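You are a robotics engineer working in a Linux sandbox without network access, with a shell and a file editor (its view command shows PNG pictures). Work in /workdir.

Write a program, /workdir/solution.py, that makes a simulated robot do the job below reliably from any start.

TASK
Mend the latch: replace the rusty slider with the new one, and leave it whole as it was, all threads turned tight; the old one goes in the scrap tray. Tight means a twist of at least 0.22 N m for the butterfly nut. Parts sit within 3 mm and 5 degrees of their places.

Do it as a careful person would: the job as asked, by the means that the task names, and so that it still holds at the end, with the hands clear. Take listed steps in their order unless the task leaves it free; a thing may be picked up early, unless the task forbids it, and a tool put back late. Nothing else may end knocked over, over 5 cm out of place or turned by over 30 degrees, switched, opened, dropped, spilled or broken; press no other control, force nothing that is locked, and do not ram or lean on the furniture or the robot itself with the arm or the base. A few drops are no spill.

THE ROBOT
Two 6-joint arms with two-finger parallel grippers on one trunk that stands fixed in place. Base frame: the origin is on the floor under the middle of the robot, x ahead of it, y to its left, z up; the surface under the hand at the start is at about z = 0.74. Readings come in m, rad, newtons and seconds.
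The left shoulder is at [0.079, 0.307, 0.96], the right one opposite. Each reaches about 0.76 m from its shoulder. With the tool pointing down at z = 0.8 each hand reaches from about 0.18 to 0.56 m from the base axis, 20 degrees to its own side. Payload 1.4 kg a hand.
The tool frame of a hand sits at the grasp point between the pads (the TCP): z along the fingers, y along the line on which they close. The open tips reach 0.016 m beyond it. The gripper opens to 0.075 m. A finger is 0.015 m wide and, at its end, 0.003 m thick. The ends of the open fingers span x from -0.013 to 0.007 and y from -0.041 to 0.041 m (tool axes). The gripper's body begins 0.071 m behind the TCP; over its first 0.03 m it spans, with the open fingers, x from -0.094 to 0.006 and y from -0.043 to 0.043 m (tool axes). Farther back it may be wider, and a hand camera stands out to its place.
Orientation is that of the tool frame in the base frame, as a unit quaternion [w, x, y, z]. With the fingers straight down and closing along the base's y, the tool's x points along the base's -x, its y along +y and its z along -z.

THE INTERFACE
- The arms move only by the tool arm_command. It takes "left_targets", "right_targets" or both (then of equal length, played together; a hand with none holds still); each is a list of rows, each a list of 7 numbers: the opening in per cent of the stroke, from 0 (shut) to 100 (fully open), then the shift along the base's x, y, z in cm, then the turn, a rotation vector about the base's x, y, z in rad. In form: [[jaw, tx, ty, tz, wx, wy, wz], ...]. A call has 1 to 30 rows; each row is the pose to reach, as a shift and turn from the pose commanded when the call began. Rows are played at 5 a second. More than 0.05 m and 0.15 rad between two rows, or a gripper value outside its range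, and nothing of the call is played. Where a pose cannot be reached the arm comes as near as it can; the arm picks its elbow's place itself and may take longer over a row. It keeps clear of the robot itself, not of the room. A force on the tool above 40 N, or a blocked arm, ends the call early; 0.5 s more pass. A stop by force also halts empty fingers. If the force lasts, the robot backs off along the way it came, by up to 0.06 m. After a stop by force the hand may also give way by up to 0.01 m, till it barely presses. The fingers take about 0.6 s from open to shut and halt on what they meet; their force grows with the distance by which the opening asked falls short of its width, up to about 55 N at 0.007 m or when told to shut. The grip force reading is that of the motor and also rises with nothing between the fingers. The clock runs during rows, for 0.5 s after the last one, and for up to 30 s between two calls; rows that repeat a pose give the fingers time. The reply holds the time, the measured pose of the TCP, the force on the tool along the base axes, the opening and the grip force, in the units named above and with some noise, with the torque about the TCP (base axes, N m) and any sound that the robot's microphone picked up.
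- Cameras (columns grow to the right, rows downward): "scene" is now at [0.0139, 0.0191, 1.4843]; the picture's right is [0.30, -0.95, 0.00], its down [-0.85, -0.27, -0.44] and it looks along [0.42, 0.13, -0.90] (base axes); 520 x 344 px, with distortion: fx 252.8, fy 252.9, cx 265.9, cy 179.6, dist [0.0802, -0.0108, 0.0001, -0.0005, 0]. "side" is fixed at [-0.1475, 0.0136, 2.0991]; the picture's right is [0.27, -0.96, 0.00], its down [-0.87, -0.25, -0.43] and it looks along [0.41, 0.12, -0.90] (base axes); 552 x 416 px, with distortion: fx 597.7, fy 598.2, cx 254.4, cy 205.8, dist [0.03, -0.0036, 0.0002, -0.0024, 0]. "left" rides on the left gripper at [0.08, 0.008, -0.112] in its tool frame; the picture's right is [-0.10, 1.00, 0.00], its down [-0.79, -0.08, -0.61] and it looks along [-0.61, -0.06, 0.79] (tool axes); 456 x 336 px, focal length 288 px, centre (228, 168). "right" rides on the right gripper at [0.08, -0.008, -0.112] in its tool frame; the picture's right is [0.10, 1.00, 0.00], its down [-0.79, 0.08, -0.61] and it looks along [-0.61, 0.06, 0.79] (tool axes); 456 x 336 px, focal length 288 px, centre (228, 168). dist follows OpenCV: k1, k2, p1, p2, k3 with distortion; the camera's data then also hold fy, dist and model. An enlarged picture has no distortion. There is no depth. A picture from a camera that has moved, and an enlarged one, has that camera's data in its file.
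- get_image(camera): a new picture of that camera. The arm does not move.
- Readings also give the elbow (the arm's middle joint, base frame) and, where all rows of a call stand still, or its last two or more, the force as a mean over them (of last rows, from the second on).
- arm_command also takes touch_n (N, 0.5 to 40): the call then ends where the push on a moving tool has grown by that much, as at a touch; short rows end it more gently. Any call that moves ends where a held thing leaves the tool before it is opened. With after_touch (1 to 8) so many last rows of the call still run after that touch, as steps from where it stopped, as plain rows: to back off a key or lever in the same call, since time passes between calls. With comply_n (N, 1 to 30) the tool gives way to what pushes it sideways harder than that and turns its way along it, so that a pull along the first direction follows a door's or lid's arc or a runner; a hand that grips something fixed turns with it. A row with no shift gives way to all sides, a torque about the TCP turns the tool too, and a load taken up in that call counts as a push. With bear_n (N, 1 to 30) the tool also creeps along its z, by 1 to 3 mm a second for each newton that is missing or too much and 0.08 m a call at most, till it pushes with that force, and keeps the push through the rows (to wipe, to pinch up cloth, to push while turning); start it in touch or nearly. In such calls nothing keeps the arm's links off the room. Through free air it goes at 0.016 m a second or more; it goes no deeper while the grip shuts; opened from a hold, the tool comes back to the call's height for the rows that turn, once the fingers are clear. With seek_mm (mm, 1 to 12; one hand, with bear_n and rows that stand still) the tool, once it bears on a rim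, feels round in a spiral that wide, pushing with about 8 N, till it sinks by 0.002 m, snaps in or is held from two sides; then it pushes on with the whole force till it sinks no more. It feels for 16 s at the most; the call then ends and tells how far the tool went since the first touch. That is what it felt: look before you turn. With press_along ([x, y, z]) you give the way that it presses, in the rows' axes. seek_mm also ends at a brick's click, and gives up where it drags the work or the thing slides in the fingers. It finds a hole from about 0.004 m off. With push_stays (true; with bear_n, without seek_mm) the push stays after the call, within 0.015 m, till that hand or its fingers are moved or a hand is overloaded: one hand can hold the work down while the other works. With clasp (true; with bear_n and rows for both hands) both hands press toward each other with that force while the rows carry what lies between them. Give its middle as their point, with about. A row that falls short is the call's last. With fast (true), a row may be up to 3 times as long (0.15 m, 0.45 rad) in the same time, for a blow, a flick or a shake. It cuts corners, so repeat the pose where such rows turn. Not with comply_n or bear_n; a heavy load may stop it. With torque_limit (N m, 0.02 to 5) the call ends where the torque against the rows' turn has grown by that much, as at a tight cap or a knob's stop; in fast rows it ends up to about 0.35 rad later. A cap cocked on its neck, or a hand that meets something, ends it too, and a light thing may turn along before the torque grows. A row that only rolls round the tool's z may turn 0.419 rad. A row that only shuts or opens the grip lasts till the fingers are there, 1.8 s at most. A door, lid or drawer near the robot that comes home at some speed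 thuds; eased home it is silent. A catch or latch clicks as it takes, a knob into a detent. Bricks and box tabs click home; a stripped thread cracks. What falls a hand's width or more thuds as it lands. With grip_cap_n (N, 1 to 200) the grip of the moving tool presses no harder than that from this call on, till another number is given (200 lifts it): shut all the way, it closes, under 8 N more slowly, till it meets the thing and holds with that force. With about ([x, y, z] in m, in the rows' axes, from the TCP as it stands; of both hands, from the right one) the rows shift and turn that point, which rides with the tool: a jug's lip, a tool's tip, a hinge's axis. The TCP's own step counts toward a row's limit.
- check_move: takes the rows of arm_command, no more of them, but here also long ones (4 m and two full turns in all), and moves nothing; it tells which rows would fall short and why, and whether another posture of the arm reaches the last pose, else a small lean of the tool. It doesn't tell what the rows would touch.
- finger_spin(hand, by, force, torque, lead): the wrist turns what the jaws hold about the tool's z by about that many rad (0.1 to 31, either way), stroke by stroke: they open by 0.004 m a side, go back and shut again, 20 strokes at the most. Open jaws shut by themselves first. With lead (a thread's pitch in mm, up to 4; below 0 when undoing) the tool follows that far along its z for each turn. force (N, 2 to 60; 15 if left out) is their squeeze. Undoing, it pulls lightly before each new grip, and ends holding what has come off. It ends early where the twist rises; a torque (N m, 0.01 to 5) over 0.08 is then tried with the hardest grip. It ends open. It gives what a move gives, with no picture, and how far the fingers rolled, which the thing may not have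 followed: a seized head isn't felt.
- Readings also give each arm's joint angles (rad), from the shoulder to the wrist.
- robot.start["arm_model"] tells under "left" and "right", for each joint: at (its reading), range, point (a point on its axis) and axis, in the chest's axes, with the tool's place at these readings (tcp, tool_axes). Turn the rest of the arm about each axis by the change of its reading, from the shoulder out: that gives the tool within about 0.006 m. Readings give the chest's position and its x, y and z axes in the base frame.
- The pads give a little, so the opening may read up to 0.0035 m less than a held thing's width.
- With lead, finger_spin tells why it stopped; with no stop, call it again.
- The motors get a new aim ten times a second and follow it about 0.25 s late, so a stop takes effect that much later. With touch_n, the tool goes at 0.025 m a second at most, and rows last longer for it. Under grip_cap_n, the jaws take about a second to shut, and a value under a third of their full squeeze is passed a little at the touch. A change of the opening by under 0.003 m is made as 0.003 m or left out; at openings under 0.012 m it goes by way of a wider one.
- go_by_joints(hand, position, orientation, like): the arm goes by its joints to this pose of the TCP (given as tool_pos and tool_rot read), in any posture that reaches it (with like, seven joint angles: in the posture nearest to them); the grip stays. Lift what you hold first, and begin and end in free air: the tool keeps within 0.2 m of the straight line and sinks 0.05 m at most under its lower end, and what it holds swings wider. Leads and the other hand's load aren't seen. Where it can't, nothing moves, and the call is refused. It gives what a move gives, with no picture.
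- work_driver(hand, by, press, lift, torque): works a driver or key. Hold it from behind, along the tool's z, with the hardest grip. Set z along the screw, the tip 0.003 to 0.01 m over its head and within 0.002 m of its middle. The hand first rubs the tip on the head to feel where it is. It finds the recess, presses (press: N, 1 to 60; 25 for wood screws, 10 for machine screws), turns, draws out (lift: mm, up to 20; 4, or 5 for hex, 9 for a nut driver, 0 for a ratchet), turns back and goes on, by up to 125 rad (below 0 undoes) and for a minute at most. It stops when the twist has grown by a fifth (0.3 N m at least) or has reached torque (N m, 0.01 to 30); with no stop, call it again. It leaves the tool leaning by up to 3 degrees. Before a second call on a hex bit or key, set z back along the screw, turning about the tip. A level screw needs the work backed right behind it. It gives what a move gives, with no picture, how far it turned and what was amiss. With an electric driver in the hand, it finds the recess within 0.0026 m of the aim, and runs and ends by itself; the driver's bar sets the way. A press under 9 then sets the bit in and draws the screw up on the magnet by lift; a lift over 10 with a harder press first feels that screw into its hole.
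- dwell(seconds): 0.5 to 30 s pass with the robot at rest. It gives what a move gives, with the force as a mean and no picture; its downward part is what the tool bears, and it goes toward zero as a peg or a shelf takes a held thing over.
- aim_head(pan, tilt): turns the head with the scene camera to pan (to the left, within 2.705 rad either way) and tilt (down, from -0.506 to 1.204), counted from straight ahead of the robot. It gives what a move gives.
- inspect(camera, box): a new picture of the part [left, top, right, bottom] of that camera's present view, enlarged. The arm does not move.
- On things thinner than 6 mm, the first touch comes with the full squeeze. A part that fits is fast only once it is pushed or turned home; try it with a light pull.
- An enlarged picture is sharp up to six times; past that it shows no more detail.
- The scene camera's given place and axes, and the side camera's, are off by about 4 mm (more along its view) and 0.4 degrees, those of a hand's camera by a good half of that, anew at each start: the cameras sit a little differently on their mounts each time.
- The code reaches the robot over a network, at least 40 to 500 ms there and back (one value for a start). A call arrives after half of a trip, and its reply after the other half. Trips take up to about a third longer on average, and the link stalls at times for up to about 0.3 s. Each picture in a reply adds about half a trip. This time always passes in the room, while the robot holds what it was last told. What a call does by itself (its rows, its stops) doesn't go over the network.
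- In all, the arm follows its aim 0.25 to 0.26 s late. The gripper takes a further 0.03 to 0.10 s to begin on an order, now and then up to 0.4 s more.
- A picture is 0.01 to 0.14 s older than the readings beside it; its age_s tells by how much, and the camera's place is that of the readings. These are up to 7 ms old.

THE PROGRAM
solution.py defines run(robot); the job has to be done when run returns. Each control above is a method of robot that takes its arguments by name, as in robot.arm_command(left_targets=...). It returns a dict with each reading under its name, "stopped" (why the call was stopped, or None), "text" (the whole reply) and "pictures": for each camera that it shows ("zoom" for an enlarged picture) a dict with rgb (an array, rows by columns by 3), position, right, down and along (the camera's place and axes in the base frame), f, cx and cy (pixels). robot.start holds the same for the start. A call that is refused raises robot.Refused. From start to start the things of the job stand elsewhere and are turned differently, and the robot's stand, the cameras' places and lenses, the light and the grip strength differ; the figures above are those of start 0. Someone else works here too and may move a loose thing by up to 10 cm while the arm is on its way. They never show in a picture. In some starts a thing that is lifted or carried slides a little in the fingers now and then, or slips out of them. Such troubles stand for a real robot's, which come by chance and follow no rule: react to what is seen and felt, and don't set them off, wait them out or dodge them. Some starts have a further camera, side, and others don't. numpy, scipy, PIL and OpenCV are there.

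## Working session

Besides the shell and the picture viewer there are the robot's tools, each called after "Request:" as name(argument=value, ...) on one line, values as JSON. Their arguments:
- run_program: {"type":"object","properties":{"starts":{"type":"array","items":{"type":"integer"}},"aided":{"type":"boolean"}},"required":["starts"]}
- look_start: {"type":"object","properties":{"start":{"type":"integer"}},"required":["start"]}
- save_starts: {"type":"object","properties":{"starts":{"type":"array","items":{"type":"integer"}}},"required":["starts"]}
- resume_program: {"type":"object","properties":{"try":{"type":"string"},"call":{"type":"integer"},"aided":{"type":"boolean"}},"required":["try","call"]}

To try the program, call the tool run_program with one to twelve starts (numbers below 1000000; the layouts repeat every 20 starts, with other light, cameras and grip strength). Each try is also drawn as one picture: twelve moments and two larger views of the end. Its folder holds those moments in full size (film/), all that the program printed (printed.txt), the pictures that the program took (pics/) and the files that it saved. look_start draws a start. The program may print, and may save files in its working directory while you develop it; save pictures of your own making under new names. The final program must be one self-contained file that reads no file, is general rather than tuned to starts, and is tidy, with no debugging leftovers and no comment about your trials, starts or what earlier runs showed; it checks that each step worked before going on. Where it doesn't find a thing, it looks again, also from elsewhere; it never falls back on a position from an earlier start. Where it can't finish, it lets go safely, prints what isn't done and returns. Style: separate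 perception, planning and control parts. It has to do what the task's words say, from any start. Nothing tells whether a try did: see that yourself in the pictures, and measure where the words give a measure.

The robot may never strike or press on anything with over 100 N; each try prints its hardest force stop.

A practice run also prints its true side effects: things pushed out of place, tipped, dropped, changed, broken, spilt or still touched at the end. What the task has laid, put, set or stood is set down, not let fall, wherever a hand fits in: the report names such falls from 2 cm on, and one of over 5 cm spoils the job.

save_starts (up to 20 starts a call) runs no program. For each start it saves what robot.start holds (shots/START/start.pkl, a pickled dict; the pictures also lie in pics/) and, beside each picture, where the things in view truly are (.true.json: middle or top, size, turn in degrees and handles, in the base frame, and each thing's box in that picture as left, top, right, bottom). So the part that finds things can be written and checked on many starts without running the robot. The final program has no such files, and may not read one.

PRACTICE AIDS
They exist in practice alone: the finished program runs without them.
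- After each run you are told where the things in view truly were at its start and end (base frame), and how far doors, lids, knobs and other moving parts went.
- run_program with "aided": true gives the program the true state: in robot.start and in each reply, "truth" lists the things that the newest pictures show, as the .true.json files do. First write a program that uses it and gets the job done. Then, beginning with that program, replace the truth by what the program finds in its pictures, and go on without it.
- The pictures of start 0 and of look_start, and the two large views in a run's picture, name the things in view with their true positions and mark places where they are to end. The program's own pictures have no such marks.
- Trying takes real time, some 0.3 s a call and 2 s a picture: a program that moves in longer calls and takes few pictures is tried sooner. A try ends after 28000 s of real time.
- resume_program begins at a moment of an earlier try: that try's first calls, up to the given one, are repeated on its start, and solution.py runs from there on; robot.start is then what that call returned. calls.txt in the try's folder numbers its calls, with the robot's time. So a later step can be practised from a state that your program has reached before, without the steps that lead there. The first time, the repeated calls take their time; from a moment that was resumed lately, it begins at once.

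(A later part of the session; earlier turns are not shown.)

Request:
run_program(starts=[61,63,64,65,67,69,71,72,73,75,76,77])

```text
start 61: the program crashed; ended at 140 s after 57 calls; force stops 0; side effects: dr lock is still touched; picture: runs/024_start61/film.png
truly, at the start (base frame, m): latch plate middle [0.384, 0.278, 0.759], turned -84.0 degrees; slider middle [0.367, 0.053, 0.757], turned -10.0 degrees; latch cover middle [0.388, 0.238, 0.775], turned -84.0 degrees; stop pin middle [0.381, 0.306, 0.765], turned -84.0 degrees; butterfly nut middle [0.336, 0.233, 0.78], turned -84.0 degrees; butterfly nut middle [0.44, 0.244, 0.78], turned -84.0 degrees; cylinder lock middle [0.388, 0.238, 0.776], turned -84.0 degrees; rusty slider middle [0.386, 0.258, 0.775], turned -84.0 degrees; scrap top [0.378, -0.121, 0.744], turned -108.0 degrees; lock holder middle [0.44, 0.53, 0.76], turned -90.0 degrees; scrap tray middle [0.378, -0.121, 0.752], turned -108.0 degrees; latch leaflet middle [0.627, 0.462, 0.873], turned -92.0 degrees; radio leaflet middle [0.659, -0.04, 0.873], turned 90.0 degrees
truly, at the end (base frame, m): latch plate middle [0.384, 0.278, 0.759], turned -84.0 degrees; slider middle [0.367, 0.053, 0.757], turned -10.0 degrees; latch cover middle [0.388, 0.238, 0.775], turned -84.0 degrees; stop pin middle [0.381, 0.306, 0.765], turned -84.0 degrees; butterfly nut middle [0.336, 0.233, 0.78], turned -84.0 degrees; butterfly nut middle [0.44, 0.244, 0.78], turned -84.0 degrees; cylinder lock middle [0.479, 0.53, 0.811], turned 135.0 degrees; rusty slider middle [0.386, 0.258, 0.775], turned -84.0 degrees; scrap top [0.378, -0.121, 0.744], turned -108.0 degrees; lock holder middle [0.451, 0.532, 0.76], turned -90.0 degrees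; latch leaflet middle [0.627, 0.462, 0.873], turned -92.0 degrees; speaker horn middle [0.815, 0.493, 0.841], turned 65.0 degrees; radio knob middle [0.905, 0.435, 0.751], turned 90.0 degrees
real 210s
Traceback (most recent call last):
  File "solution.py", line 1745, in run
    try: _run(robot)
         ~~~~^^^^^^^
  File "solution.py", line 1682, in run
    Job(robot).run()
    ~~~~~~~~~~~~~~^^
  File "solution.py", line 1572, in run
    method(*arguments)
    ~~~~~~^^^^^^^^^^^^
  File "solution.py", line 1642, in put_into
    self.bring(name, self.planner.goals(name, carrier))
    ~~~~~~~~~~^^^^^^^^^^^^^^^^^^^^^^^^^^^^^^^^^^^^^^^^^
  File "solution.py", line 1636, in bring
    self.move(name, side, grip, spot)
    ~~~~~~~~~^^^^^^^^^^^^^^^^^^^^^^^^
  File "solution.py", line 1715, in g
    r=f(s,*a,**k)
  File "solution.py", line 1620, in move
    hand.insert_peg(spot, end)
    ~~~~~~~~~~~~~~~^^^^^^^^^^^
  File "solution.py", line 1431, in insert_peg
    if self.pass_rim(T, rim, 2.5 + attempt if inner else 1.2):
       ~~~~~~~~~~~~~^^^^^^^^^^^^^^^^^^^^^^^^^^^^^^^^^^^^^^^^^
  File "solution.py", line 1412, in pass_rim
    self.arm.glide(*[self.carrying(shift(z=rim) @ T)] * (inner == 0),
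                    ~~~~~~~~~~~~~~~~~~~~~~~~~~~~~~~~~~^~~~~~~~~~~~~~
TypeError: can't multiply sequence by non-int of type 'numpy.bool'

start 63: the program crashed; ended at 103 s after 42 calls; force stops 0; side effects: dr lock is still touched; picture: runs/024_start63/film.png
truly, at the start (base frame, m): latch plate middle [0.408, 0.293, 0.759], turned -73.0 degrees; slider middle [0.472, 0.045, 0.757], turned 29.0 degrees; latch cover middle [0.419, 0.255, 0.775], turned -73.0 degrees; stop pin middle [0.4, 0.32, 0.765], turned -73.0 degrees; butterfly nut middle [0.369, 0.24, 0.78], turned -73.0 degrees; butterfly nut middle [0.469, 0.27, 0.78], turned -73.0 degrees; cylinder lock middle [0.419, 0.255, 0.776], turned -73.0 degrees; rusty slider middle [0.414, 0.274, 0.775], turned -73.0 degrees; scrap top [0.451, -0.136, 0.744], turned -104.0 degrees; scrap tray middle [0.451, -0.136, 0.752], turned -104.0 degrees
truly, at the end (base frame, m): latch plate middle [0.408, 0.293, 0.759], turned -73.0 degrees; slider middle [0.472, 0.045, 0.757], turned 29.0 degrees; latch cover middle [0.419, 0.255, 0.775], turned -73.0 degrees; stop pin middle [0.4, 0.32, 0.765], turned -73.0 degrees; butterfly nut middle [0.369, 0.24, 0.78], turned -73.0 degrees; butterfly nut middle [0.469, 0.27, 0.78], turned -73.0 degrees; cylinder lock middle [0.512, 0.581, 0.808], turned 0.0 degrees; rusty slider middle [0.413, 0.274, 0.775], turned -73.0 degrees; scrap top [0.451, -0.136, 0.744], turned -104.0 degrees; lock holder middle [0.49, 0.58, 0.76], turned -90.0 degrees; latch leaflet middle [0.674, 0.47, 0.873], turned -90.0 degrees; speaker horn middle [0.865, 0.542, 0.841], turned 65.0 degrees
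real 167s
Traceback (most recent call last):
  File "solution.py", line 1745, in run
    try: _run(robot)
         ~~~~^^^^^^^
  File "solution.py", line 1682, in run
    Job(robot).run()
    ~~~~~~~~~~~~~~^^
  File "solution.py", line 1572, in run
    method(*arguments)
    ~~~~~~^^^^^^^^^^^^
  File "solution.py", line 1642, in put_into
    self.bring(name, self.planner.goals(name, carrier))
    ~~~~~~~~~~^^^^^^^^^^^^^^^^^^^^^^^^^^^^^^^^^^^^^^^^^
  File "solution.py", line 1636, in bring
    self.move(name, side, grip, spot)
    ~~~~~~~~~^^^^^^^^^^^^^^^^^^^^^^^^
  File "solution.py", line 1715, in g
    r=f(s,*a,**k)
  File "solution.py", line 1620, in move
    hand.insert_peg(spot, end)
    ~~~~~~~~~~~~~~~^^^^^^^^^^^
  File "solution.py", line 1431, in insert_peg
    if self.pass_rim(T, rim, 2.5 + attempt if inner else 1.2):
       ~~~~~~~~~~~~~^^^^^^^^^^^^^^^^^^^^^^^^^^^^^^^^^^^^^^^^^
  File "solution.py", line 1412, in pass_rim
    self.arm.glide(*[self.carrying(shift(z=rim) @ T)] * (inner == 0),
                    ~~~~~~~~~~~~~~~~~~~~~~~~~~~~~~~~~~^~~~~~~~~~~~~~
TypeError: can't multiply sequence by non-int of type 'numpy.bool'

start 64: the program crashed; ended at 100 s after 41 calls; force stops 0; side effects: dr lock is still touched; picture: runs/024_start64/film.png
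truly, at the start (base frame, m): latch plate middle [0.43, 0.291, 0.759], turned -104.0 degrees; slider middle [0.441, 0.069, 0.757], turned 173.0 degrees; latch cover middle [0.421, 0.252, 0.775], turned -104.0 degrees; stop pin middle [0.437, 0.318, 0.765], turned -104.0 degrees; butterfly nut middle [0.37, 0.265, 0.78], turned -104.0 degrees; butterfly nut middle [0.471, 0.24, 0.78], turned -104.0 degrees; cylinder lock middle [0.421, 0.252, 0.776], turned -104.0 degrees; rusty slider middle [0.425, 0.272, 0.775], turned -104.0 degrees; scrap top [0.434, -0.071, 0.744], turned -68.0 degrees; scrap tray middle [0.434, -0.071, 0.752], turned -68.0 degrees; lock holder middle [0.49, 0.58, 0.76], turned -90.0 degrees; latch leaflet middle [0.664, 0.468, 0.873], turned -90.0 degrees
truly, at the end (base frame, m): latch plate middle [0.43, 0.291, 0.759], turned -104.0 degrees; slider middle [0.441, 0.069, 0.757], turned 173.0 degrees; latch cover middle [0.421, 0.252, 0.775], turned -104.0 degrees; stop pin middle [0.437, 0.318, 0.765], turned -104.0 degrees; butterfly nut middle [0.37, 0.265, 0.78], turned -104.0 degrees; butterfly nut middle [0.471, 0.24, 0.78], turned -104.0 degrees; cylinder lock middle [0.512, 0.58, 0.813], turned 0.0 degrees; rusty slider middle [0.425, 0.272, 0.775], turned -104.0 degrees; scrap top [0.434, -0.071, 0.744], turned -68.0 degrees; lock holder middle [0.49, 0.58, 0.76], turned -90.0 degrees; latch leaflet middle [0.664, 0.468, 0.873], turned -90.0 degrees; speaker horn middle [0.865, 0.542, 0.841], turned 65.0 degrees
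real 149s
Traceback (most recent call last):
  File "solution.py", line 1745, in run
    try: _run(robot)
         ~~~~^^^^^^^
  File "solution.py", line 1682, in run
    Job(robot).run()
    ~~~~~~~~~~~~~~^^
  File "solution.py", line 1572, in run
    method(*arguments)
    ~~~~~~^^^^^^^^^^^^
  File "solution.py", line 1642, in put_into
    self.bring(name, self.planner.goals(name, carrier))
    ~~~~~~~~~~^^^^^^^^^^^^^^^^^^^^^^^^^^^^^^^^^^^^^^^^^
  File "solution.py", line 1636, in bring
    self.move(name, side, grip, spot)
    ~~~~~~~~~^^^^^^^^^^^^^^^^^^^^^^^^
  File "solution.py", line 1715, in g
    r=f(s,*a,**k)
  File "solution.py", line 1620, in move
    hand.insert_peg(spot, end)
    ~~~~~~~~~~~~~~~^^^^^^^^^^^
  File "solution.py", line 1431, in insert_peg
    if self.pass_rim(T, rim, 2.5 + attempt if inner else 1.2):
       ~~~~~~~~~~~~~^^^^^^^^^^^^^^^^^^^^^^^^^^^^^^^^^^^^^^^^^
  File "solution.py", line 1412, in pass_rim
    self.arm.glide(*[self.carrying(shift(z=rim) @ T)] * (inner == 0),
                    ~~~~~~~~~~~~~~~~~~~~~~~~~~~~~~~~~~^~~~~~~~~~~~~~
TypeError: can't multiply sequence by non-int of type 'numpy.bool'

start 65: the program crashed; ended at 159 s after 58 calls; force stops 0; side effects: dr lock is still touched; picture: runs/024_start65/film.png
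truly, at the start (base frame, m): latch plate middle [0.306, 0.298, 0.759], turned -92.0 degrees; slider middle [0.33, 0.038, 0.757], turned -49.0 degrees; latch cover middle [0.305, 0.258, 0.775], turned -92.0 degrees; stop pin middle [0.307, 0.326, 0.765], turned -92.0 degrees; butterfly nut middle [0.253, 0.26, 0.78], turned -92.0 degrees; butterfly nut middle [0.356, 0.256, 0.78], turned -92.0 degrees; cylinder lock middle [0.305, 0.258, 0.776], turned -92.0 degrees; rusty slider middle [0.305, 0.278, 0.775], turned -92.0 degrees; scrap top [0.32, -0.142, 0.744], turned -100.0 degrees; lock holder middle [0.39, 0.53, 0.76], turned -90.0 degrees; scrap tray middle [0.32, -0.142, 0.752], turned -100.0 degrees; latch leaflet middle [0.573, 0.448, 0.873], turned -94.0 degrees; radio leaflet middle [0.609, -0.04, 0.873], turned 90.0 degrees
truly, at the end (base frame, m): latch plate middle [0.306, 0.298, 0.759], turned -92.0 degrees; slider middle [0.33, 0.038, 0.757], turned -49.0 degrees; latch cover middle [0.305, 0.258, 0.775], turned -92.0 degrees; stop pin middle [0.307, 0.326, 0.765], turned -92.0 degrees; butterfly nut middle [0.253, 0.26, 0.78], turned -92.0 degrees; butterfly nut middle [0.357, 0.256, 0.78], turned -92.0 degrees; cylinder lock middle [0.414, 0.567, 0.811], turned 90.0 degrees; rusty slider middle [0.305, 0.278, 0.775], turned -92.0 degrees; scrap top [0.32, -0.142, 0.744], turned -100.0 degrees; lock holder middle [0.387, 0.569, 0.76], turned -90.0 degrees; latch leaflet middle [0.573, 0.448, 0.873], turned -94.0 degrees; speaker horn middle [0.765, 0.492, 0.841], turned 65.0 degrees
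real 208s
Traceback (most recent call last):
  File "solution.py", line 1745, in run
    try: _run(robot)
         ~~~~^^^^^^^
  File "solution.py", line 1682, in run
    Job(robot).run()
    ~~~~~~~~~~~~~~^^
  File "solution.py", line 1572, in run
    method(*arguments)
    ~~~~~~^^^^^^^^^^^^
  File "solution.py", line 1642, in put_into
    self.bring(name, self.planner.goals(name, carrier))
    ~~~~~~~~~~^^^^^^^^^^^^^^^^^^^^^^^^^^^^^^^^^^^^^^^^^
  File "solution.py", line 1636, in bring
    self.move(name, side, grip, spot)
    ~~~~~~~~~^^^^^^^^^^^^^^^^^^^^^^^^
  File "solution.py", line 1715, in g
    r=f(s,*a,**k)
  File "solution.py", line 1620, in move
    hand.insert_peg(spot, end)
    ~~~~~~~~~~~~~~~^^^^^^^^^^^
  File "solution.py", line 1431, in insert_peg
    if self.pass_rim(T, rim, 2.5 + attempt if inner else 1.2):
       ~~~~~~~~~~~~~^^^^^^^^^^^^^^^^^^^^^^^^^^^^^^^^^^^^^^^^^
  File "solution.py", line 1412, in pass_rim
    self.arm.glide(*[self.carrying(shift(z=rim) @ T)] * (inner == 0),
                    ~~~~~~~~~~~~~~~~~~~~~~~~~~~~~~~~~~^~~~~~~~~~~~~~
TypeError: can't multiply sequence by non-int of type 'numpy.bool'

start 67: the program crashed; ended at 104 s after 40 calls; force stops 0; side effects: dr lock is still touched; picture: runs/024_start67/film.png
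truly, at the start (base frame, m): latch plate middle [0.376, 0.26, 0.759], turned -88.0 degrees; slider middle [0.321, -0.017, 0.757], turned -14.0 degrees; latch cover middle [0.378, 0.22, 0.775], turned -88.0 degrees; stop pin middle [0.375, 0.288, 0.765], turned -88.0 degrees; butterfly nut middle [0.326, 0.218, 0.78], turned -88.0 degrees; butterfly nut middle [0.43, 0.222, 0.78], turned -88.0 degrees; cylinder lock middle [0.378, 0.22, 0.776], turned -88.0 degrees; rusty slider middle [0.377, 0.24, 0.775], turned -88.0 degrees; scrap top [0.345, -0.134, 0.744], turned -95.0 degrees; scrap tray middle [0.345, -0.134, 0.752], turned -95.0 degrees; lock holder middle [0.39, 0.53, 0.76], turned -90.0 degrees; radio leaflet middle [0.609, -0.04, 0.873], turned 90.0 degrees; latch leaflet middle [0.591, 0.42, 0.873], turned -90.0 degrees
truly, at the end (base frame, m): latch plate middle [0.376, 0.26, 0.759], turned -88.0 degrees; slider middle [0.321, -0.017, 0.757], turned -14.0 degrees; latch cover middle [0.377, 0.22, 0.775], turned -88.0 degrees; stop pin middle [0.375, 0.288, 0.765], turned -88.0 degrees; butterfly nut middle [0.326, 0.218, 0.78], turned -88.0 degrees; butterfly nut middle [0.429, 0.222, 0.78], turned -88.0 degrees; cylinder lock middle [0.415, 0.53, 0.808], turned 0.0 degrees; rusty slider middle [0.377, 0.24, 0.775], turned -88.0 degrees; scrap top [0.345, -0.134, 0.744], turned -95.0 degrees; lock holder middle [0.39, 0.53, 0.76], turned -90.0 degrees; latch leaflet middle [0.591, 0.42, 0.873], turned -90.0 degrees; speaker horn middle [0.765, 0.492, 0.841], turned 65.0 degrees
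real 159s
Traceback (most recent call last):
  File "solution.py", line 1745, in run
    try: _run(robot)
         ~~~~^^^^^^^
  File "solution.py", line 1682, in run
    Job(robot).run()
    ~~~~~~~~~~~~~~^^
  File "solution.py", line 1572, in run
    method(*arguments)
    ~~~~~~^^^^^^^^^^^^
  File "solution.py", line 1642, in put_into
    self.bring(name, self.planner.goals(name, carrier))
    ~~~~~~~~~~^^^^^^^^^^^^^^^^^^^^^^^^^^^^^^^^^^^^^^^^^
  File "solution.py", line 1636, in bring
    self.move(name, side, grip, spot)
    ~~~~~~~~~^^^^^^^^^^^^^^^^^^^^^^^^
  File "solution.py", line 1715, in g
    r=f(s,*a,**k)
  File "solution.py", line 1620, in move
    hand.insert_peg(spot, end)
    ~~~~~~~~~~~~~~~^^^^^^^^^^^
  File "solution.py", line 1431, in insert_peg
    if self.pass_rim(T, rim, 2.5 + attempt if inner else 1.2):
       ~~~~~~~~~~~~~^^^^^^^^^^^^^^^^^^^^^^^^^^^^^^^^^^^^^^^^^
  File "solution.py", line 1412, in pass_rim
    self.arm.glide(*[self.carrying(shift(z=rim) @ T)] * (inner == 0),
                    ~~~~~~~~~~~~~~~~~~~~~~~~~~~~~~~~~~^~~~~~~~~~~~~~
TypeError: can't multiply sequence by non-int of type 'numpy.bool'

start 69: the program crashed; ended at 103 s after 42 calls; force stops 0; side effects: dr lock is still touched; picture: runs/024_start69/film.png
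truly, at the start (base frame, m): latch plate middle [0.404, 0.218, 0.759], turned -82.0 degrees; slider middle [0.415, -0.036, 0.757], turned -164.0 degrees; latch cover middle [0.409, 0.178, 0.775], turned -82.0 degrees; stop pin middle [0.4, 0.246, 0.765], turned -82.0 degrees; butterfly nut middle [0.358, 0.171, 0.78], turned -82.0 degrees; butterfly nut middle [0.461, 0.186, 0.78], turned -82.0 degrees; cylinder lock middle [0.409, 0.178, 0.776], turned -82.0 degrees; rusty slider middle [0.406, 0.198, 0.775], turned -82.0 degrees; scrap top [0.398, -0.199, 0.744], turned -116.0 degrees; scrap tray middle [0.398, -0.199, 0.752], turned -116.0 degrees; lock holder middle [0.44, 0.53, 0.76], turned -90.0 degrees; latch leaflet middle [0.633, 0.412, 0.873], turned -91.0 degrees; radio leaflet middle [0.659, -0.04, 0.873], turned 90.0 degrees
truly, at the end (base frame, m): latch plate middle [0.404, 0.218, 0.759], turned -82.0 degrees; slider middle [0.415, -0.036, 0.757], turned -164.0 degrees; latch cover middle [0.409, 0.178, 0.775], turned -82.0 degrees; stop pin middle [0.4, 0.246, 0.765], turned -82.0 degrees; butterfly nut middle [0.358, 0.171, 0.78], turned -82.0 degrees; butterfly nut middle [0.461, 0.186, 0.78], turned -82.0 degrees; cylinder lock middle [0.466, 0.53, 0.808], turned -75.0 degrees; rusty slider middle [0.406, 0.198, 0.775], turned -82.0 degrees; scrap top [0.398, -0.199, 0.744], turned -116.0 degrees; lock holder middle [0.44, 0.53, 0.76], turned -90.0 degrees; latch leaflet middle [0.633, 0.412, 0.873], turned -91.0 degrees; speaker horn middle [0.815, 0.492, 0.841], turned 65.0 degrees; radio knob middle [0.905, 0.515, 0.751], turned 90.0 degrees
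real 164s
Traceback (most recent call last):
  File "solution.py", line 1745, in run
    try: _run(robot)
         ~~~~^^^^^^^
  File "solution.py", line 1682, in run
    Job(robot).run()
    ~~~~~~~~~~~~~~^^
  File "solution.py", line 1572, in run
    method(*arguments)
    ~~~~~~^^^^^^^^^^^^
  File "solution.py", line 1642, in put_into
    self.bring(name, self.planner.goals(name, carrier))
    ~~~~~~~~~~^^^^^^^^^^^^^^^^^^^^^^^^^^^^^^^^^^^^^^^^^
  File "solution.py", line 1636, in bring
    self.move(name, side, grip, spot)
    ~~~~~~~~~^^^^^^^^^^^^^^^^^^^^^^^^
  File "solution.py", line 1715, in g
    r=f(s,*a,**k)
  File "solution.py", line 1620, in move
    hand.insert_peg(spot, end)
    ~~~~~~~~~~~~~~~^^^^^^^^^^^
  File "solution.py", line 1431, in insert_peg
    if self.pass_rim(T, rim, 2.5 + attempt if inner else 1.2):
       ~~~~~~~~~~~~~^^^^^^^^^^^^^^^^^^^^^^^^^^^^^^^^^^^^^^^^^
  File "solution.py", line 1412, in pass_rim
    self.arm.glide(*[self.carrying(shift(z=rim) @ T)] * (inner == 0),
                    ~~~~~~~~~~~~~~~~~~~~~~~~~~~~~~~~~~^~~~~~~~~~~~~~
TypeError: can't multiply sequence by non-int of type 'numpy.bool'

start 71: the program crashed; ended at 99 s after 42 calls; force stops 0; side effects: dr lock is still touched; picture: runs/024_start71/film.png
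truly, at the start (base frame, m): latch plate middle [0.359, 0.343, 0.759], turned -92.0 degrees; slider middle [0.366, 0.068, 0.757], turned -174.0 degrees; latch cover middle [0.358, 0.303, 0.775], turned -92.0 degrees; stop pin middle [0.36, 0.371, 0.765], turned -92.0 degrees; butterfly nut middle [0.306, 0.305, 0.78], turned -92.0 degrees; butterfly nut middle [0.41, 0.301, 0.78], turned -92.0 degrees; cylinder lock middle [0.358, 0.303, 0.776], turned -92.0 degrees; rusty slider middle [0.358, 0.323, 0.775], turned -92.0 degrees; scrap top [0.377, -0.056, 0.744], turned -88.0 degrees; scrap tray middle [0.377, -0.056, 0.752], turned -88.0 degrees; lock holder middle [0.44, 0.63, 0.76], turned -90.0 degrees; latch leaflet middle [0.622, 0.58, 0.873], turned -92.0 degrees; radio leaflet middle [0.659, 0.06, 0.873], turned 90.0 degrees
truly, at the end (base frame, m): latch plate middle [0.359, 0.343, 0.759], turned -92.0 degrees; slider middle [0.366, 0.068, 0.757], turned -174.0 degrees; latch cover middle [0.358, 0.303, 0.775], turned -92.0 degrees; stop pin middle [0.36, 0.371, 0.765], turned -92.0 degrees; butterfly nut middle [0.306, 0.305, 0.78], turned -92.0 degrees; butterfly nut middle [0.41, 0.301, 0.78], turned -92.0 degrees; cylinder lock middle [0.461, 0.629, 0.81], turned 0.0 degrees; rusty slider middle [0.358, 0.323, 0.775], turned -92.0 degrees; scrap top [0.377, -0.056, 0.744], turned -88.0 degrees; lock holder middle [0.44, 0.63, 0.76], turned -90.0 degrees; latch leaflet middle [0.622, 0.58, 0.873], turned -92.0 degrees; speaker horn middle [0.815, 0.593, 0.841], turned 65.0 degrees
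real 166s
Traceback (most recent call last):
  File "solution.py", line 1745, in run
    try: _run(robot)
         ~~~~^^^^^^^
  File "solution.py", line 1682, in run
    Job(robot).run()
    ~~~~~~~~~~~~~~^^
  File "solution.py", line 1572, in run
    method(*arguments)
    ~~~~~~^^^^^^^^^^^^
  File "solution.py", line 1642, in put_into
    self.bring(name, self.planner.goals(name, carrier))
    ~~~~~~~~~~^^^^^^^^^^^^^^^^^^^^^^^^^^^^^^^^^^^^^^^^^
  File "solution.py", line 1636, in bring
    self.move(name, side, grip, spot)
    ~~~~~~~~~^^^^^^^^^^^^^^^^^^^^^^^^
  File "solution.py", line 1715, in g
    r=f(s,*a,**k)
  File "solution.py", line 1620, in move
    hand.insert_peg(spot, end)
    ~~~~~~~~~~~~~~~^^^^^^^^^^^
  File "solution.py", line 1431, in insert_peg
    if self.pass_rim(T, rim, 2.5 + attempt if inner else 1.2):
       ~~~~~~~~~~~~~^^^^^^^^^^^^^^^^^^^^^^^^^^^^^^^^^^^^^^^^^
  File "solution.py", line 1412, in pass_rim
    self.arm.glide(*[self.carrying(shift(z=rim) @ T)] * (inner == 0),
                    ~~~~~~~~~~~~~~~~~~~~~~~~~~~~~~~~~~^~~~~~~~~~~~~~
TypeError: can't multiply sequence by non-int of type 'numpy.bool'

start 72: the program crashed; ended at 106 s after 43 calls; force stops 0; side effects: dr lock is still touched; picture: runs/024_start72/film.png
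truly, at the start (base frame, m): latch plate middle [0.352, 0.313, 0.759], turned -85.0 degrees; slider middle [0.399, 0.07, 0.757], turned 154.0 degrees; latch cover middle [0.355, 0.274, 0.775], turned -85.0 degrees; stop pin middle [0.35, 0.341, 0.765], turned -85.0 degrees; butterfly nut middle [0.303, 0.269, 0.78], turned -85.0 degrees; butterfly nut middle [0.407, 0.278, 0.78], turned -85.0 degrees; cylinder lock middle [0.355, 0.274, 0.776], turned -85.0 degrees; rusty slider middle [0.354, 0.293, 0.775], turned -85.0 degrees; scrap top [0.374, -0.112, 0.744], turned -109.0 degrees; scrap tray middle [0.374, -0.112, 0.752], turned -109.0 degrees; lock holder middle [0.44, 0.58, 0.76], turned -90.0 degrees; radio leaflet middle [0.659, 0.01, 0.873], turned 90.0 degrees
truly, at the end (base frame, m): latch plate middle [0.352, 0.313, 0.759], turned -85.0 degrees; slider middle [0.399, 0.07, 0.757], turned 154.0 degrees; latch cover middle [0.355, 0.274, 0.775], turned -85.0 degrees; stop pin middle [0.35, 0.341, 0.765], turned -85.0 degrees; butterfly nut middle [0.303, 0.269, 0.78], turned -85.0 degrees; butterfly nut middle [0.407, 0.278, 0.78], turned -85.0 degrees; cylinder lock middle [0.464, 0.58, 0.808], turned -61.0 degrees; rusty slider middle [0.354, 0.293, 0.775], turned -85.0 degrees; scrap top [0.374, -0.112, 0.744], turned -109.0 degrees; lock holder middle [0.44, 0.58, 0.76], turned -90.0 degrees; latch leaflet middle [0.623, 0.522, 0.873], turned -90.0 degrees; speaker horn middle [0.815, 0.542, 0.841], turned 65.0 degrees; radio knob middle [0.905, 0.565, 0.751], turned 90.0 degrees
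real 168s
Traceback (most recent call last):
  File "solution.py", line 1745, in run
    try: _run(robot)
         ~~~~^^^^^^^
  File "solution.py", line 1682, in run
    Job(robot).run()
    ~~~~~~~~~~~~~~^^
  File "solution.py", line 1572, in run
    method(*arguments)
    ~~~~~~^^^^^^^^^^^^
  File "solution.py", line 1642, in put_into
    self.bring(name, self.planner.goals(name, carrier))
    ~~~~~~~~~~^^^^^^^^^^^^^^^^^^^^^^^^^^^^^^^^^^^^^^^^^
  File "solution.py", line 1636, in bring
    self.move(name, side, grip, spot)
    ~~~~~~~~~^^^^^^^^^^^^^^^^^^^^^^^^
  File "solution.py", line 1715, in g
    r=f(s,*a,**k)
  File "solution.py", line 1620, in move
    hand.insert_peg(spot, end)
    ~~~~~~~~~~~~~~~^^^^^^^^^^^
  File "solution.py", line 1431, in insert_peg
    if self.pass_rim(T, rim, 2.5 + attempt if inner else 1.2):
       ~~~~~~~~~~~~~^^^^^^^^^^^^^^^^^^^^^^^^^^^^^^^^^^^^^^^^^
  File "solution.py", line 1412, in pass_rim
    self.arm.glide(*[self.carrying(shift(z=rim) @ T)] * (inner == 0),
                    ~~~~~~~~~~~~~~~~~~~~~~~~~~~~~~~~~~^~~~~~~~~~~~~~
TypeError: can't multiply sequence by non-int of type 'numpy.bool'

start 73: the program crashed; ended at 125 s after 55 calls; force stops 0; side effects: dr lock is still touched; picture: runs/024_start73/film.png
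truly, at the start (base frame, m): latch plate middle [0.354, 0.337, 0.759], turned -95.0 degrees; slider middle [0.361, 0.096, 0.757], turned 18.0 degrees; latch cover middle [0.351, 0.297, 0.775], turned -95.0 degrees; stop pin middle [0.356, 0.365, 0.765], turned -95.0 degrees; butterfly nut middle [0.299, 0.302, 0.78], turned -95.0 degrees; butterfly nut middle [0.402, 0.293, 0.78], turned -95.0 degrees; cylinder lock middle [0.351, 0.297, 0.776], turned -95.0 degrees; rusty slider middle [0.352, 0.317, 0.775], turned -95.0 degrees; scrap top [0.409, -0.117, 0.744], turned -72.0 degrees; scrap tray middle [0.409, -0.117, 0.752], turned -72.0 degrees; lock holder middle [0.44, 0.58, 0.76], turned -90.0 degrees; latch leaflet middle [0.623, 0.521, 0.873], turned -94.0 degrees; radio leaflet middle [0.659, 0.01, 0.873], turned 90.0 degrees
truly, at the end (base frame, m): latch plate middle [0.354, 0.337, 0.759], turned -95.0 degrees; slider middle [0.361, 0.096, 0.757], turned 18.0 degrees; latch cover middle [0.351, 0.297, 0.775], turned -95.0 degrees; stop pin middle [0.356, 0.365, 0.765], turned -95.0 degrees; butterfly nut middle [0.299, 0.302, 0.78], turned -95.0 degrees; butterfly nut middle [0.402, 0.293, 0.78], turned -95.0 degrees; cylinder lock middle [0.461, 0.599, 0.809], turned 30.0 degrees; rusty slider middle [0.352, 0.317, 0.775], turned -95.0 degrees; scrap top [0.409, -0.117, 0.744], turned -72.0 degrees; lock holder middle [0.436, 0.601, 0.76], turned -90.0 degrees; latch leaflet middle [0.623, 0.521, 0.873], turned -94.0 degrees; speaker horn middle [0.815, 0.542, 0.841], turned 65.0 degrees
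real 197s
Traceback (most recent call last):
  File "solution.py", line 1745, in run
    try: _run(robot)
         ~~~~^^^^^^^
  File "solution.py", line 1682, in run
    Job(robot).run()
    ~~~~~~~~~~~~~~^^
  File "solution.py", line 1572, in run
    method(*arguments)
    ~~~~~~^^^^^^^^^^^^
  File "solution.py", line 1642, in put_into
    self.bring(name, self.planner.goals(name, carrier))
    ~~~~~~~~~~^^^^^^^^^^^^^^^^^^^^^^^^^^^^^^^^^^^^^^^^^
  File "solution.py", line 1636, in bring
    self.move(name, side, grip, spot)
    ~~~~~~~~~^^^^^^^^^^^^^^^^^^^^^^^^
  File "solution.py", line 1715, in g
    r=f(s,*a,**k)
  File "solution.py", line 1620, in move
    hand.insert_peg(spot, end)
    ~~~~~~~~~~~~~~~^^^^^^^^^^^
  File "solution.py", line 1431, in insert_peg
    if self.pass_rim(T, rim, 2.5 + attempt if inner else 1.2):
       ~~~~~~~~~~~~~^^^^^^^^^^^^^^^^^^^^^^^^^^^^^^^^^^^^^^^^^
  File "solution.py", line 1412, in pass_rim
    self.arm.glide(*[self.carrying(shift(z=rim) @ T)] * (inner == 0),
                    ~~~~~~~~~~~~~~~~~~~~~~~~~~~~~~~~~~^~~~~~~~~~~~~~
TypeError: can't multiply sequence by non-int of type 'numpy.bool'

start 75: the program crashed; ended at 111 s after 45 calls; force stops 0; side effects: dr lock is still touched; picture: runs/024_start75/film.png
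truly, at the start (base frame, m): latch plate middle [0.387, 0.169, 0.759], turned -104.0 degrees; slider middle [0.436, -0.044, 0.757], turned -173.0 degrees; latch cover middle [0.378, 0.13, 0.775], turned -104.0 degrees; stop pin middle [0.394, 0.196, 0.765], turned -104.0 degrees; butterfly nut middle [0.327, 0.142, 0.78], turned -104.0 degrees; butterfly nut middle [0.429, 0.118, 0.78], turned -104.0 degrees; cylinder lock middle [0.378, 0.13, 0.776], turned -104.0 degrees; rusty slider middle [0.383, 0.15, 0.775], turned -104.0 degrees; scrap top [0.408, -0.199, 0.744], turned -98.0 degrees; scrap tray middle [0.408, -0.199, 0.752], turned -98.0 degrees; lock holder middle [0.44, 0.53, 0.76], turned -90.0 degrees; latch leaflet middle [0.636, 0.399, 0.873], turned -91.0 degrees; radio leaflet middle [0.659, -0.04, 0.873], turned 90.0 degrees
truly, at the end (base frame, m): latch plate middle [0.387, 0.169, 0.759], turned -104.0 degrees; slider middle [0.436, -0.044, 0.757], turned -173.0 degrees; latch cover middle [0.378, 0.13, 0.775], turned -104.0 degrees; stop pin middle [0.394, 0.196, 0.765], turned -104.0 degrees; butterfly nut middle [0.327, 0.142, 0.78], turned -104.0 degrees; butterfly nut middle [0.429, 0.118, 0.78], turned -104.0 degrees; cylinder lock middle [0.466, 0.527, 0.809], turned -31.0 degrees; rusty slider middle [0.383, 0.15, 0.775], turned -104.0 degrees; scrap top [0.408, -0.199, 0.744], turned -98.0 degrees; lock holder middle [0.44, 0.53, 0.76], turned -90.0 degrees; latch leaflet middle [0.636, 0.399, 0.873], turned -91.0 degrees; speaker horn middle [0.815, 0.492, 0.841], turned 65.0 degrees
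real 186s
Traceback (most recent call last):
  File "solution.py", line 1745, in run
    try: _run(robot)
         ~~~~^^^^^^^
  File "solution.py", line 1682, in run
    Job(robot).run()
    ~~~~~~~~~~~~~~^^
  File "solution.py", line 1572, in run
    method(*arguments)
    ~~~~~~^^^^^^^^^^^^
  File "solution.py", line 1642, in put_into
    self.bring(name, self.planner.goals(name, carrier))
    ~~~~~~~~~~^^^^^^^^^^^^^^^^^^^^^^^^^^^^^^^^^^^^^^^^^
  File "solution.py", line 1636, in bring
    self.move(name, side, grip, spot)
    ~~~~~~~~~^^^^^^^^^^^^^^^^^^^^^^^^
  File "solution.py", line 1715, in g
    r=f(s,*a,**k)
  File "solution.py", line 1620, in move
    hand.insert_peg(spot, end)
    ~~~~~~~~~~~~~~~^^^^^^^^^^^
  File "solution.py", line 1431, in insert_peg
    if self.pass_rim(T, rim, 2.5 + attempt if inner else 1.2):
       ~~~~~~~~~~~~~^^^^^^^^^^^^^^^^^^^^^^^^^^^^^^^^^^^^^^^^^
  File "solution.py", line 1412, in pass_rim
    self.arm.glide(*[self.carrying(shift(z=rim) @ T)] * (inner == 0),
                    ~~~~~~~~~~~~~~~~~~~~~~~~~~~~~~~~~~^~~~~~~~~~~~~~
TypeError: can't multiply sequence by non-int of type 'numpy.bool'

start 76: the program crashed; ended at 109 s after 41 calls; force stops 0; side effects: dr lock is still touched; picture: runs/024_start76/film.png
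truly, at the start (base frame, m): latch plate middle [0.337, 0.196, 0.759], turned -88.0 degrees; slider middle [0.338, -0.056, 0.757], turned 29.0 degrees; latch cover middle [0.338, 0.156, 0.775], turned -88.0 degrees; stop pin middle [0.335, 0.224, 0.765], turned -88.0 degrees; butterfly nut middle [0.286, 0.153, 0.78], turned -88.0 degrees; butterfly nut middle [0.39, 0.158, 0.78], turned -88.0 degrees; cylinder lock middle [0.338, 0.156, 0.776], turned -88.0 degrees; rusty slider middle [0.337, 0.176, 0.775], turned -88.0 degrees; scrap top [0.359, -0.222, 0.744], turned -78.0 degrees; lock holder middle [0.39, 0.48, 0.76], turned -90.0 degrees; scrap tray middle [0.359, -0.222, 0.752], turned -78.0 degrees; latch leaflet middle [0.574, 0.364, 0.873], turned -88.0 degrees; radio leaflet middle [0.609, -0.09, 0.873], turned 90.0 degrees
truly, at the end (base frame, m): latch plate middle [0.337, 0.196, 0.759], turned -88.0 degrees; slider middle [0.338, -0.056, 0.757], turned 29.0 degrees; latch cover middle [0.338, 0.156, 0.775], turned -88.0 degrees; stop pin middle [0.335, 0.224, 0.765], turned -88.0 degrees; butterfly nut middle [0.286, 0.153, 0.78], turned -88.0 degrees; butterfly nut middle [0.39, 0.158, 0.78], turned -88.0 degrees; cylinder lock middle [0.416, 0.48, 0.81], turned 0.0 degrees; rusty slider middle [0.337, 0.176, 0.775], turned -88.0 degrees; scrap top [0.359, -0.222, 0.744], turned -78.0 degrees; lock holder middle [0.39, 0.48, 0.76], turned -90.0 degrees; latch leaflet middle [0.574, 0.364, 0.873], turned -88.0 degrees; speaker horn middle [0.765, 0.442, 0.841], turned 65.0 degrees; radio knob middle [0.855, 0.465, 0.751], turned 90.0 degrees
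real 157s
Traceback (most recent call last):
  File "solution.py", line 1745, in run
    try: _run(robot)
         ~~~~^^^^^^^
  File "solution.py", line 1682, in run
    Job(robot).run()
    ~~~~~~~~~~~~~~^^
  File "solution.py", line 1572, in run
    method(*arguments)
    ~~~~~~^^^^^^^^^^^^
  File "solution.py", line 1642, in put_into
    self.bring(name, self.planner.goals(name, carrier))
    ~~~~~~~~~~^^^^^^^^^^^^^^^^^^^^^^^^^^^^^^^^^^^^^^^^^
  File "solution.py", line 1636, in bring
    self.move(name, side, grip, spot)
    ~~~~~~~~~^^^^^^^^^^^^^^^^^^^^^^^^
  File "solution.py", line 1715, in g
    r=f(s,*a,**k)
  File "solution.py", line 1620, in move
    hand.insert_peg(spot, end)
    ~~~~~~~~~~~~~~~^^^^^^^^^^^
  File "solution.py", line 1431, in insert_peg
    if self.pass_rim(T, rim, 2.5 + attempt if inner else 1.2):
       ~~~~~~~~~~~~~^^^^^^^^^^^^^^^^^^^^^^^^^^^^^^^^^^^^^^^^^
  File "solution.py", line 1412, in pass_rim
    self.arm.glide(*[self.carrying(shift(z=rim) @ T)] * (inner == 0),
                    ~~~~~~~~~~~~~~~~~~~~~~~~~~~~~~~~~~^~~~~~~~~~~~~~
TypeError: can't multiply sequence by non-int of type 'numpy.bool'

start 77: the program crashed; ended at 100 s after 43 calls; force stops 0; side effects: dr lock is still touched; picture: runs/024_start77/film.png
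truly, at the start (base frame, m): latch plate middle [0.416, 0.172, 0.759], turned -83.0 degrees; slider middle [0.384, -0.052, 0.757], turned -10.0 degrees; latch cover middle [0.42, 0.132, 0.775], turned -83.0 degrees; stop pin middle [0.412, 0.199, 0.765], turned -83.0 degrees; butterfly nut middle [0.369, 0.126, 0.78], turned -83.0 degrees; butterfly nut middle [0.472, 0.138, 0.78], turned -83.0 degrees; cylinder lock middle [0.42, 0.132, 0.776], turned -83.0 degrees; rusty slider middle [0.418, 0.152, 0.775], turned -83.0 degrees; scrap tray middle [0.434, -0.158, 0.752], turned -94.0 degrees; lock holder middle [0.49, 0.53, 0.76], turned -90.0 degrees; latch leaflet middle [0.681, 0.444, 0.873], turned -92.0 degrees
truly, at the end (base frame, m): latch plate middle [0.416, 0.172, 0.759], turned -83.0 degrees; slider middle [0.384, -0.052, 0.757], turned -10.0 degrees; latch cover middle [0.42, 0.132, 0.775], turned -83.0 degrees; stop pin middle [0.412, 0.199, 0.765], turned -83.0 degrees; butterfly nut middle [0.369, 0.126, 0.78], turned -83.0 degrees; butterfly nut middle [0.472, 0.138, 0.78], turned -83.0 degrees; cylinder lock middle [0.515, 0.529, 0.811], turned 16.0 degrees; rusty slider middle [0.418, 0.152, 0.775], turned -83.0 degrees; scrap top [0.434, -0.158, 0.744], turned -94.0 degrees; lock holder middle [0.49, 0.53, 0.76], turned -90.0 degrees; latch leaflet middle [0.681, 0.444, 0.873], turned -92.0 degrees; speaker horn middle [0.865, 0.492, 0.841], turned 65.0 degrees
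real 149s
Traceback (most recent call last):
  File "solution.py", line 1745, in run
    try: _run(robot)
         ~~~~^^^^^^^
  File "solution.py", line 1682, in run
    Job(robot).run()
    ~~~~~~~~~~~~~~^^
  File "solution.py", line 1572, in run
    method(*arguments)
    ~~~~~~^^^^^^^^^^^^
  File "solution.py", line 1642, in put_into
    self.bring(name, self.planner.goals(name, carrier))
    ~~~~~~~~~~^^^^^^^^^^^^^^^^^^^^^^^^^^^^^^^^^^^^^^^^^
  File "solution.py", line 1636, in bring
    self.move(name, side, grip, spot)
    ~~~~~~~~~^^^^^^^^^^^^^^^^^^^^^^^^
  File "solution.py", line 1715, in g
    r=f(s,*a,**k)
  File "solution.py", line 1620, in move
    hand.insert_peg(spot, end)
    ~~~~~~~~~~~~~~~^^^^^^^^^^^
  File "solution.py", line 1431, in insert_peg
    if self.pass_rim(T, rim, 2.5 + attempt if inner else 1.2):
       ~~~~~~~~~~~~~^^^^^^^^^^^^^^^^^^^^^^^^^^^^^^^^^^^^^^^^^
  File "solution.py", line 1412, in pass_rim
    self.arm.glide(*[self.carrying(shift(z=rim) @ T)] * (inner == 0),
                    ~~~~~~~~~~~~~~~~~~~~~~~~~~~~~~~~~~^~~~~~~~~~~~~~
TypeError: can't multiply sequence by non-int of type 'numpy.bool'
```

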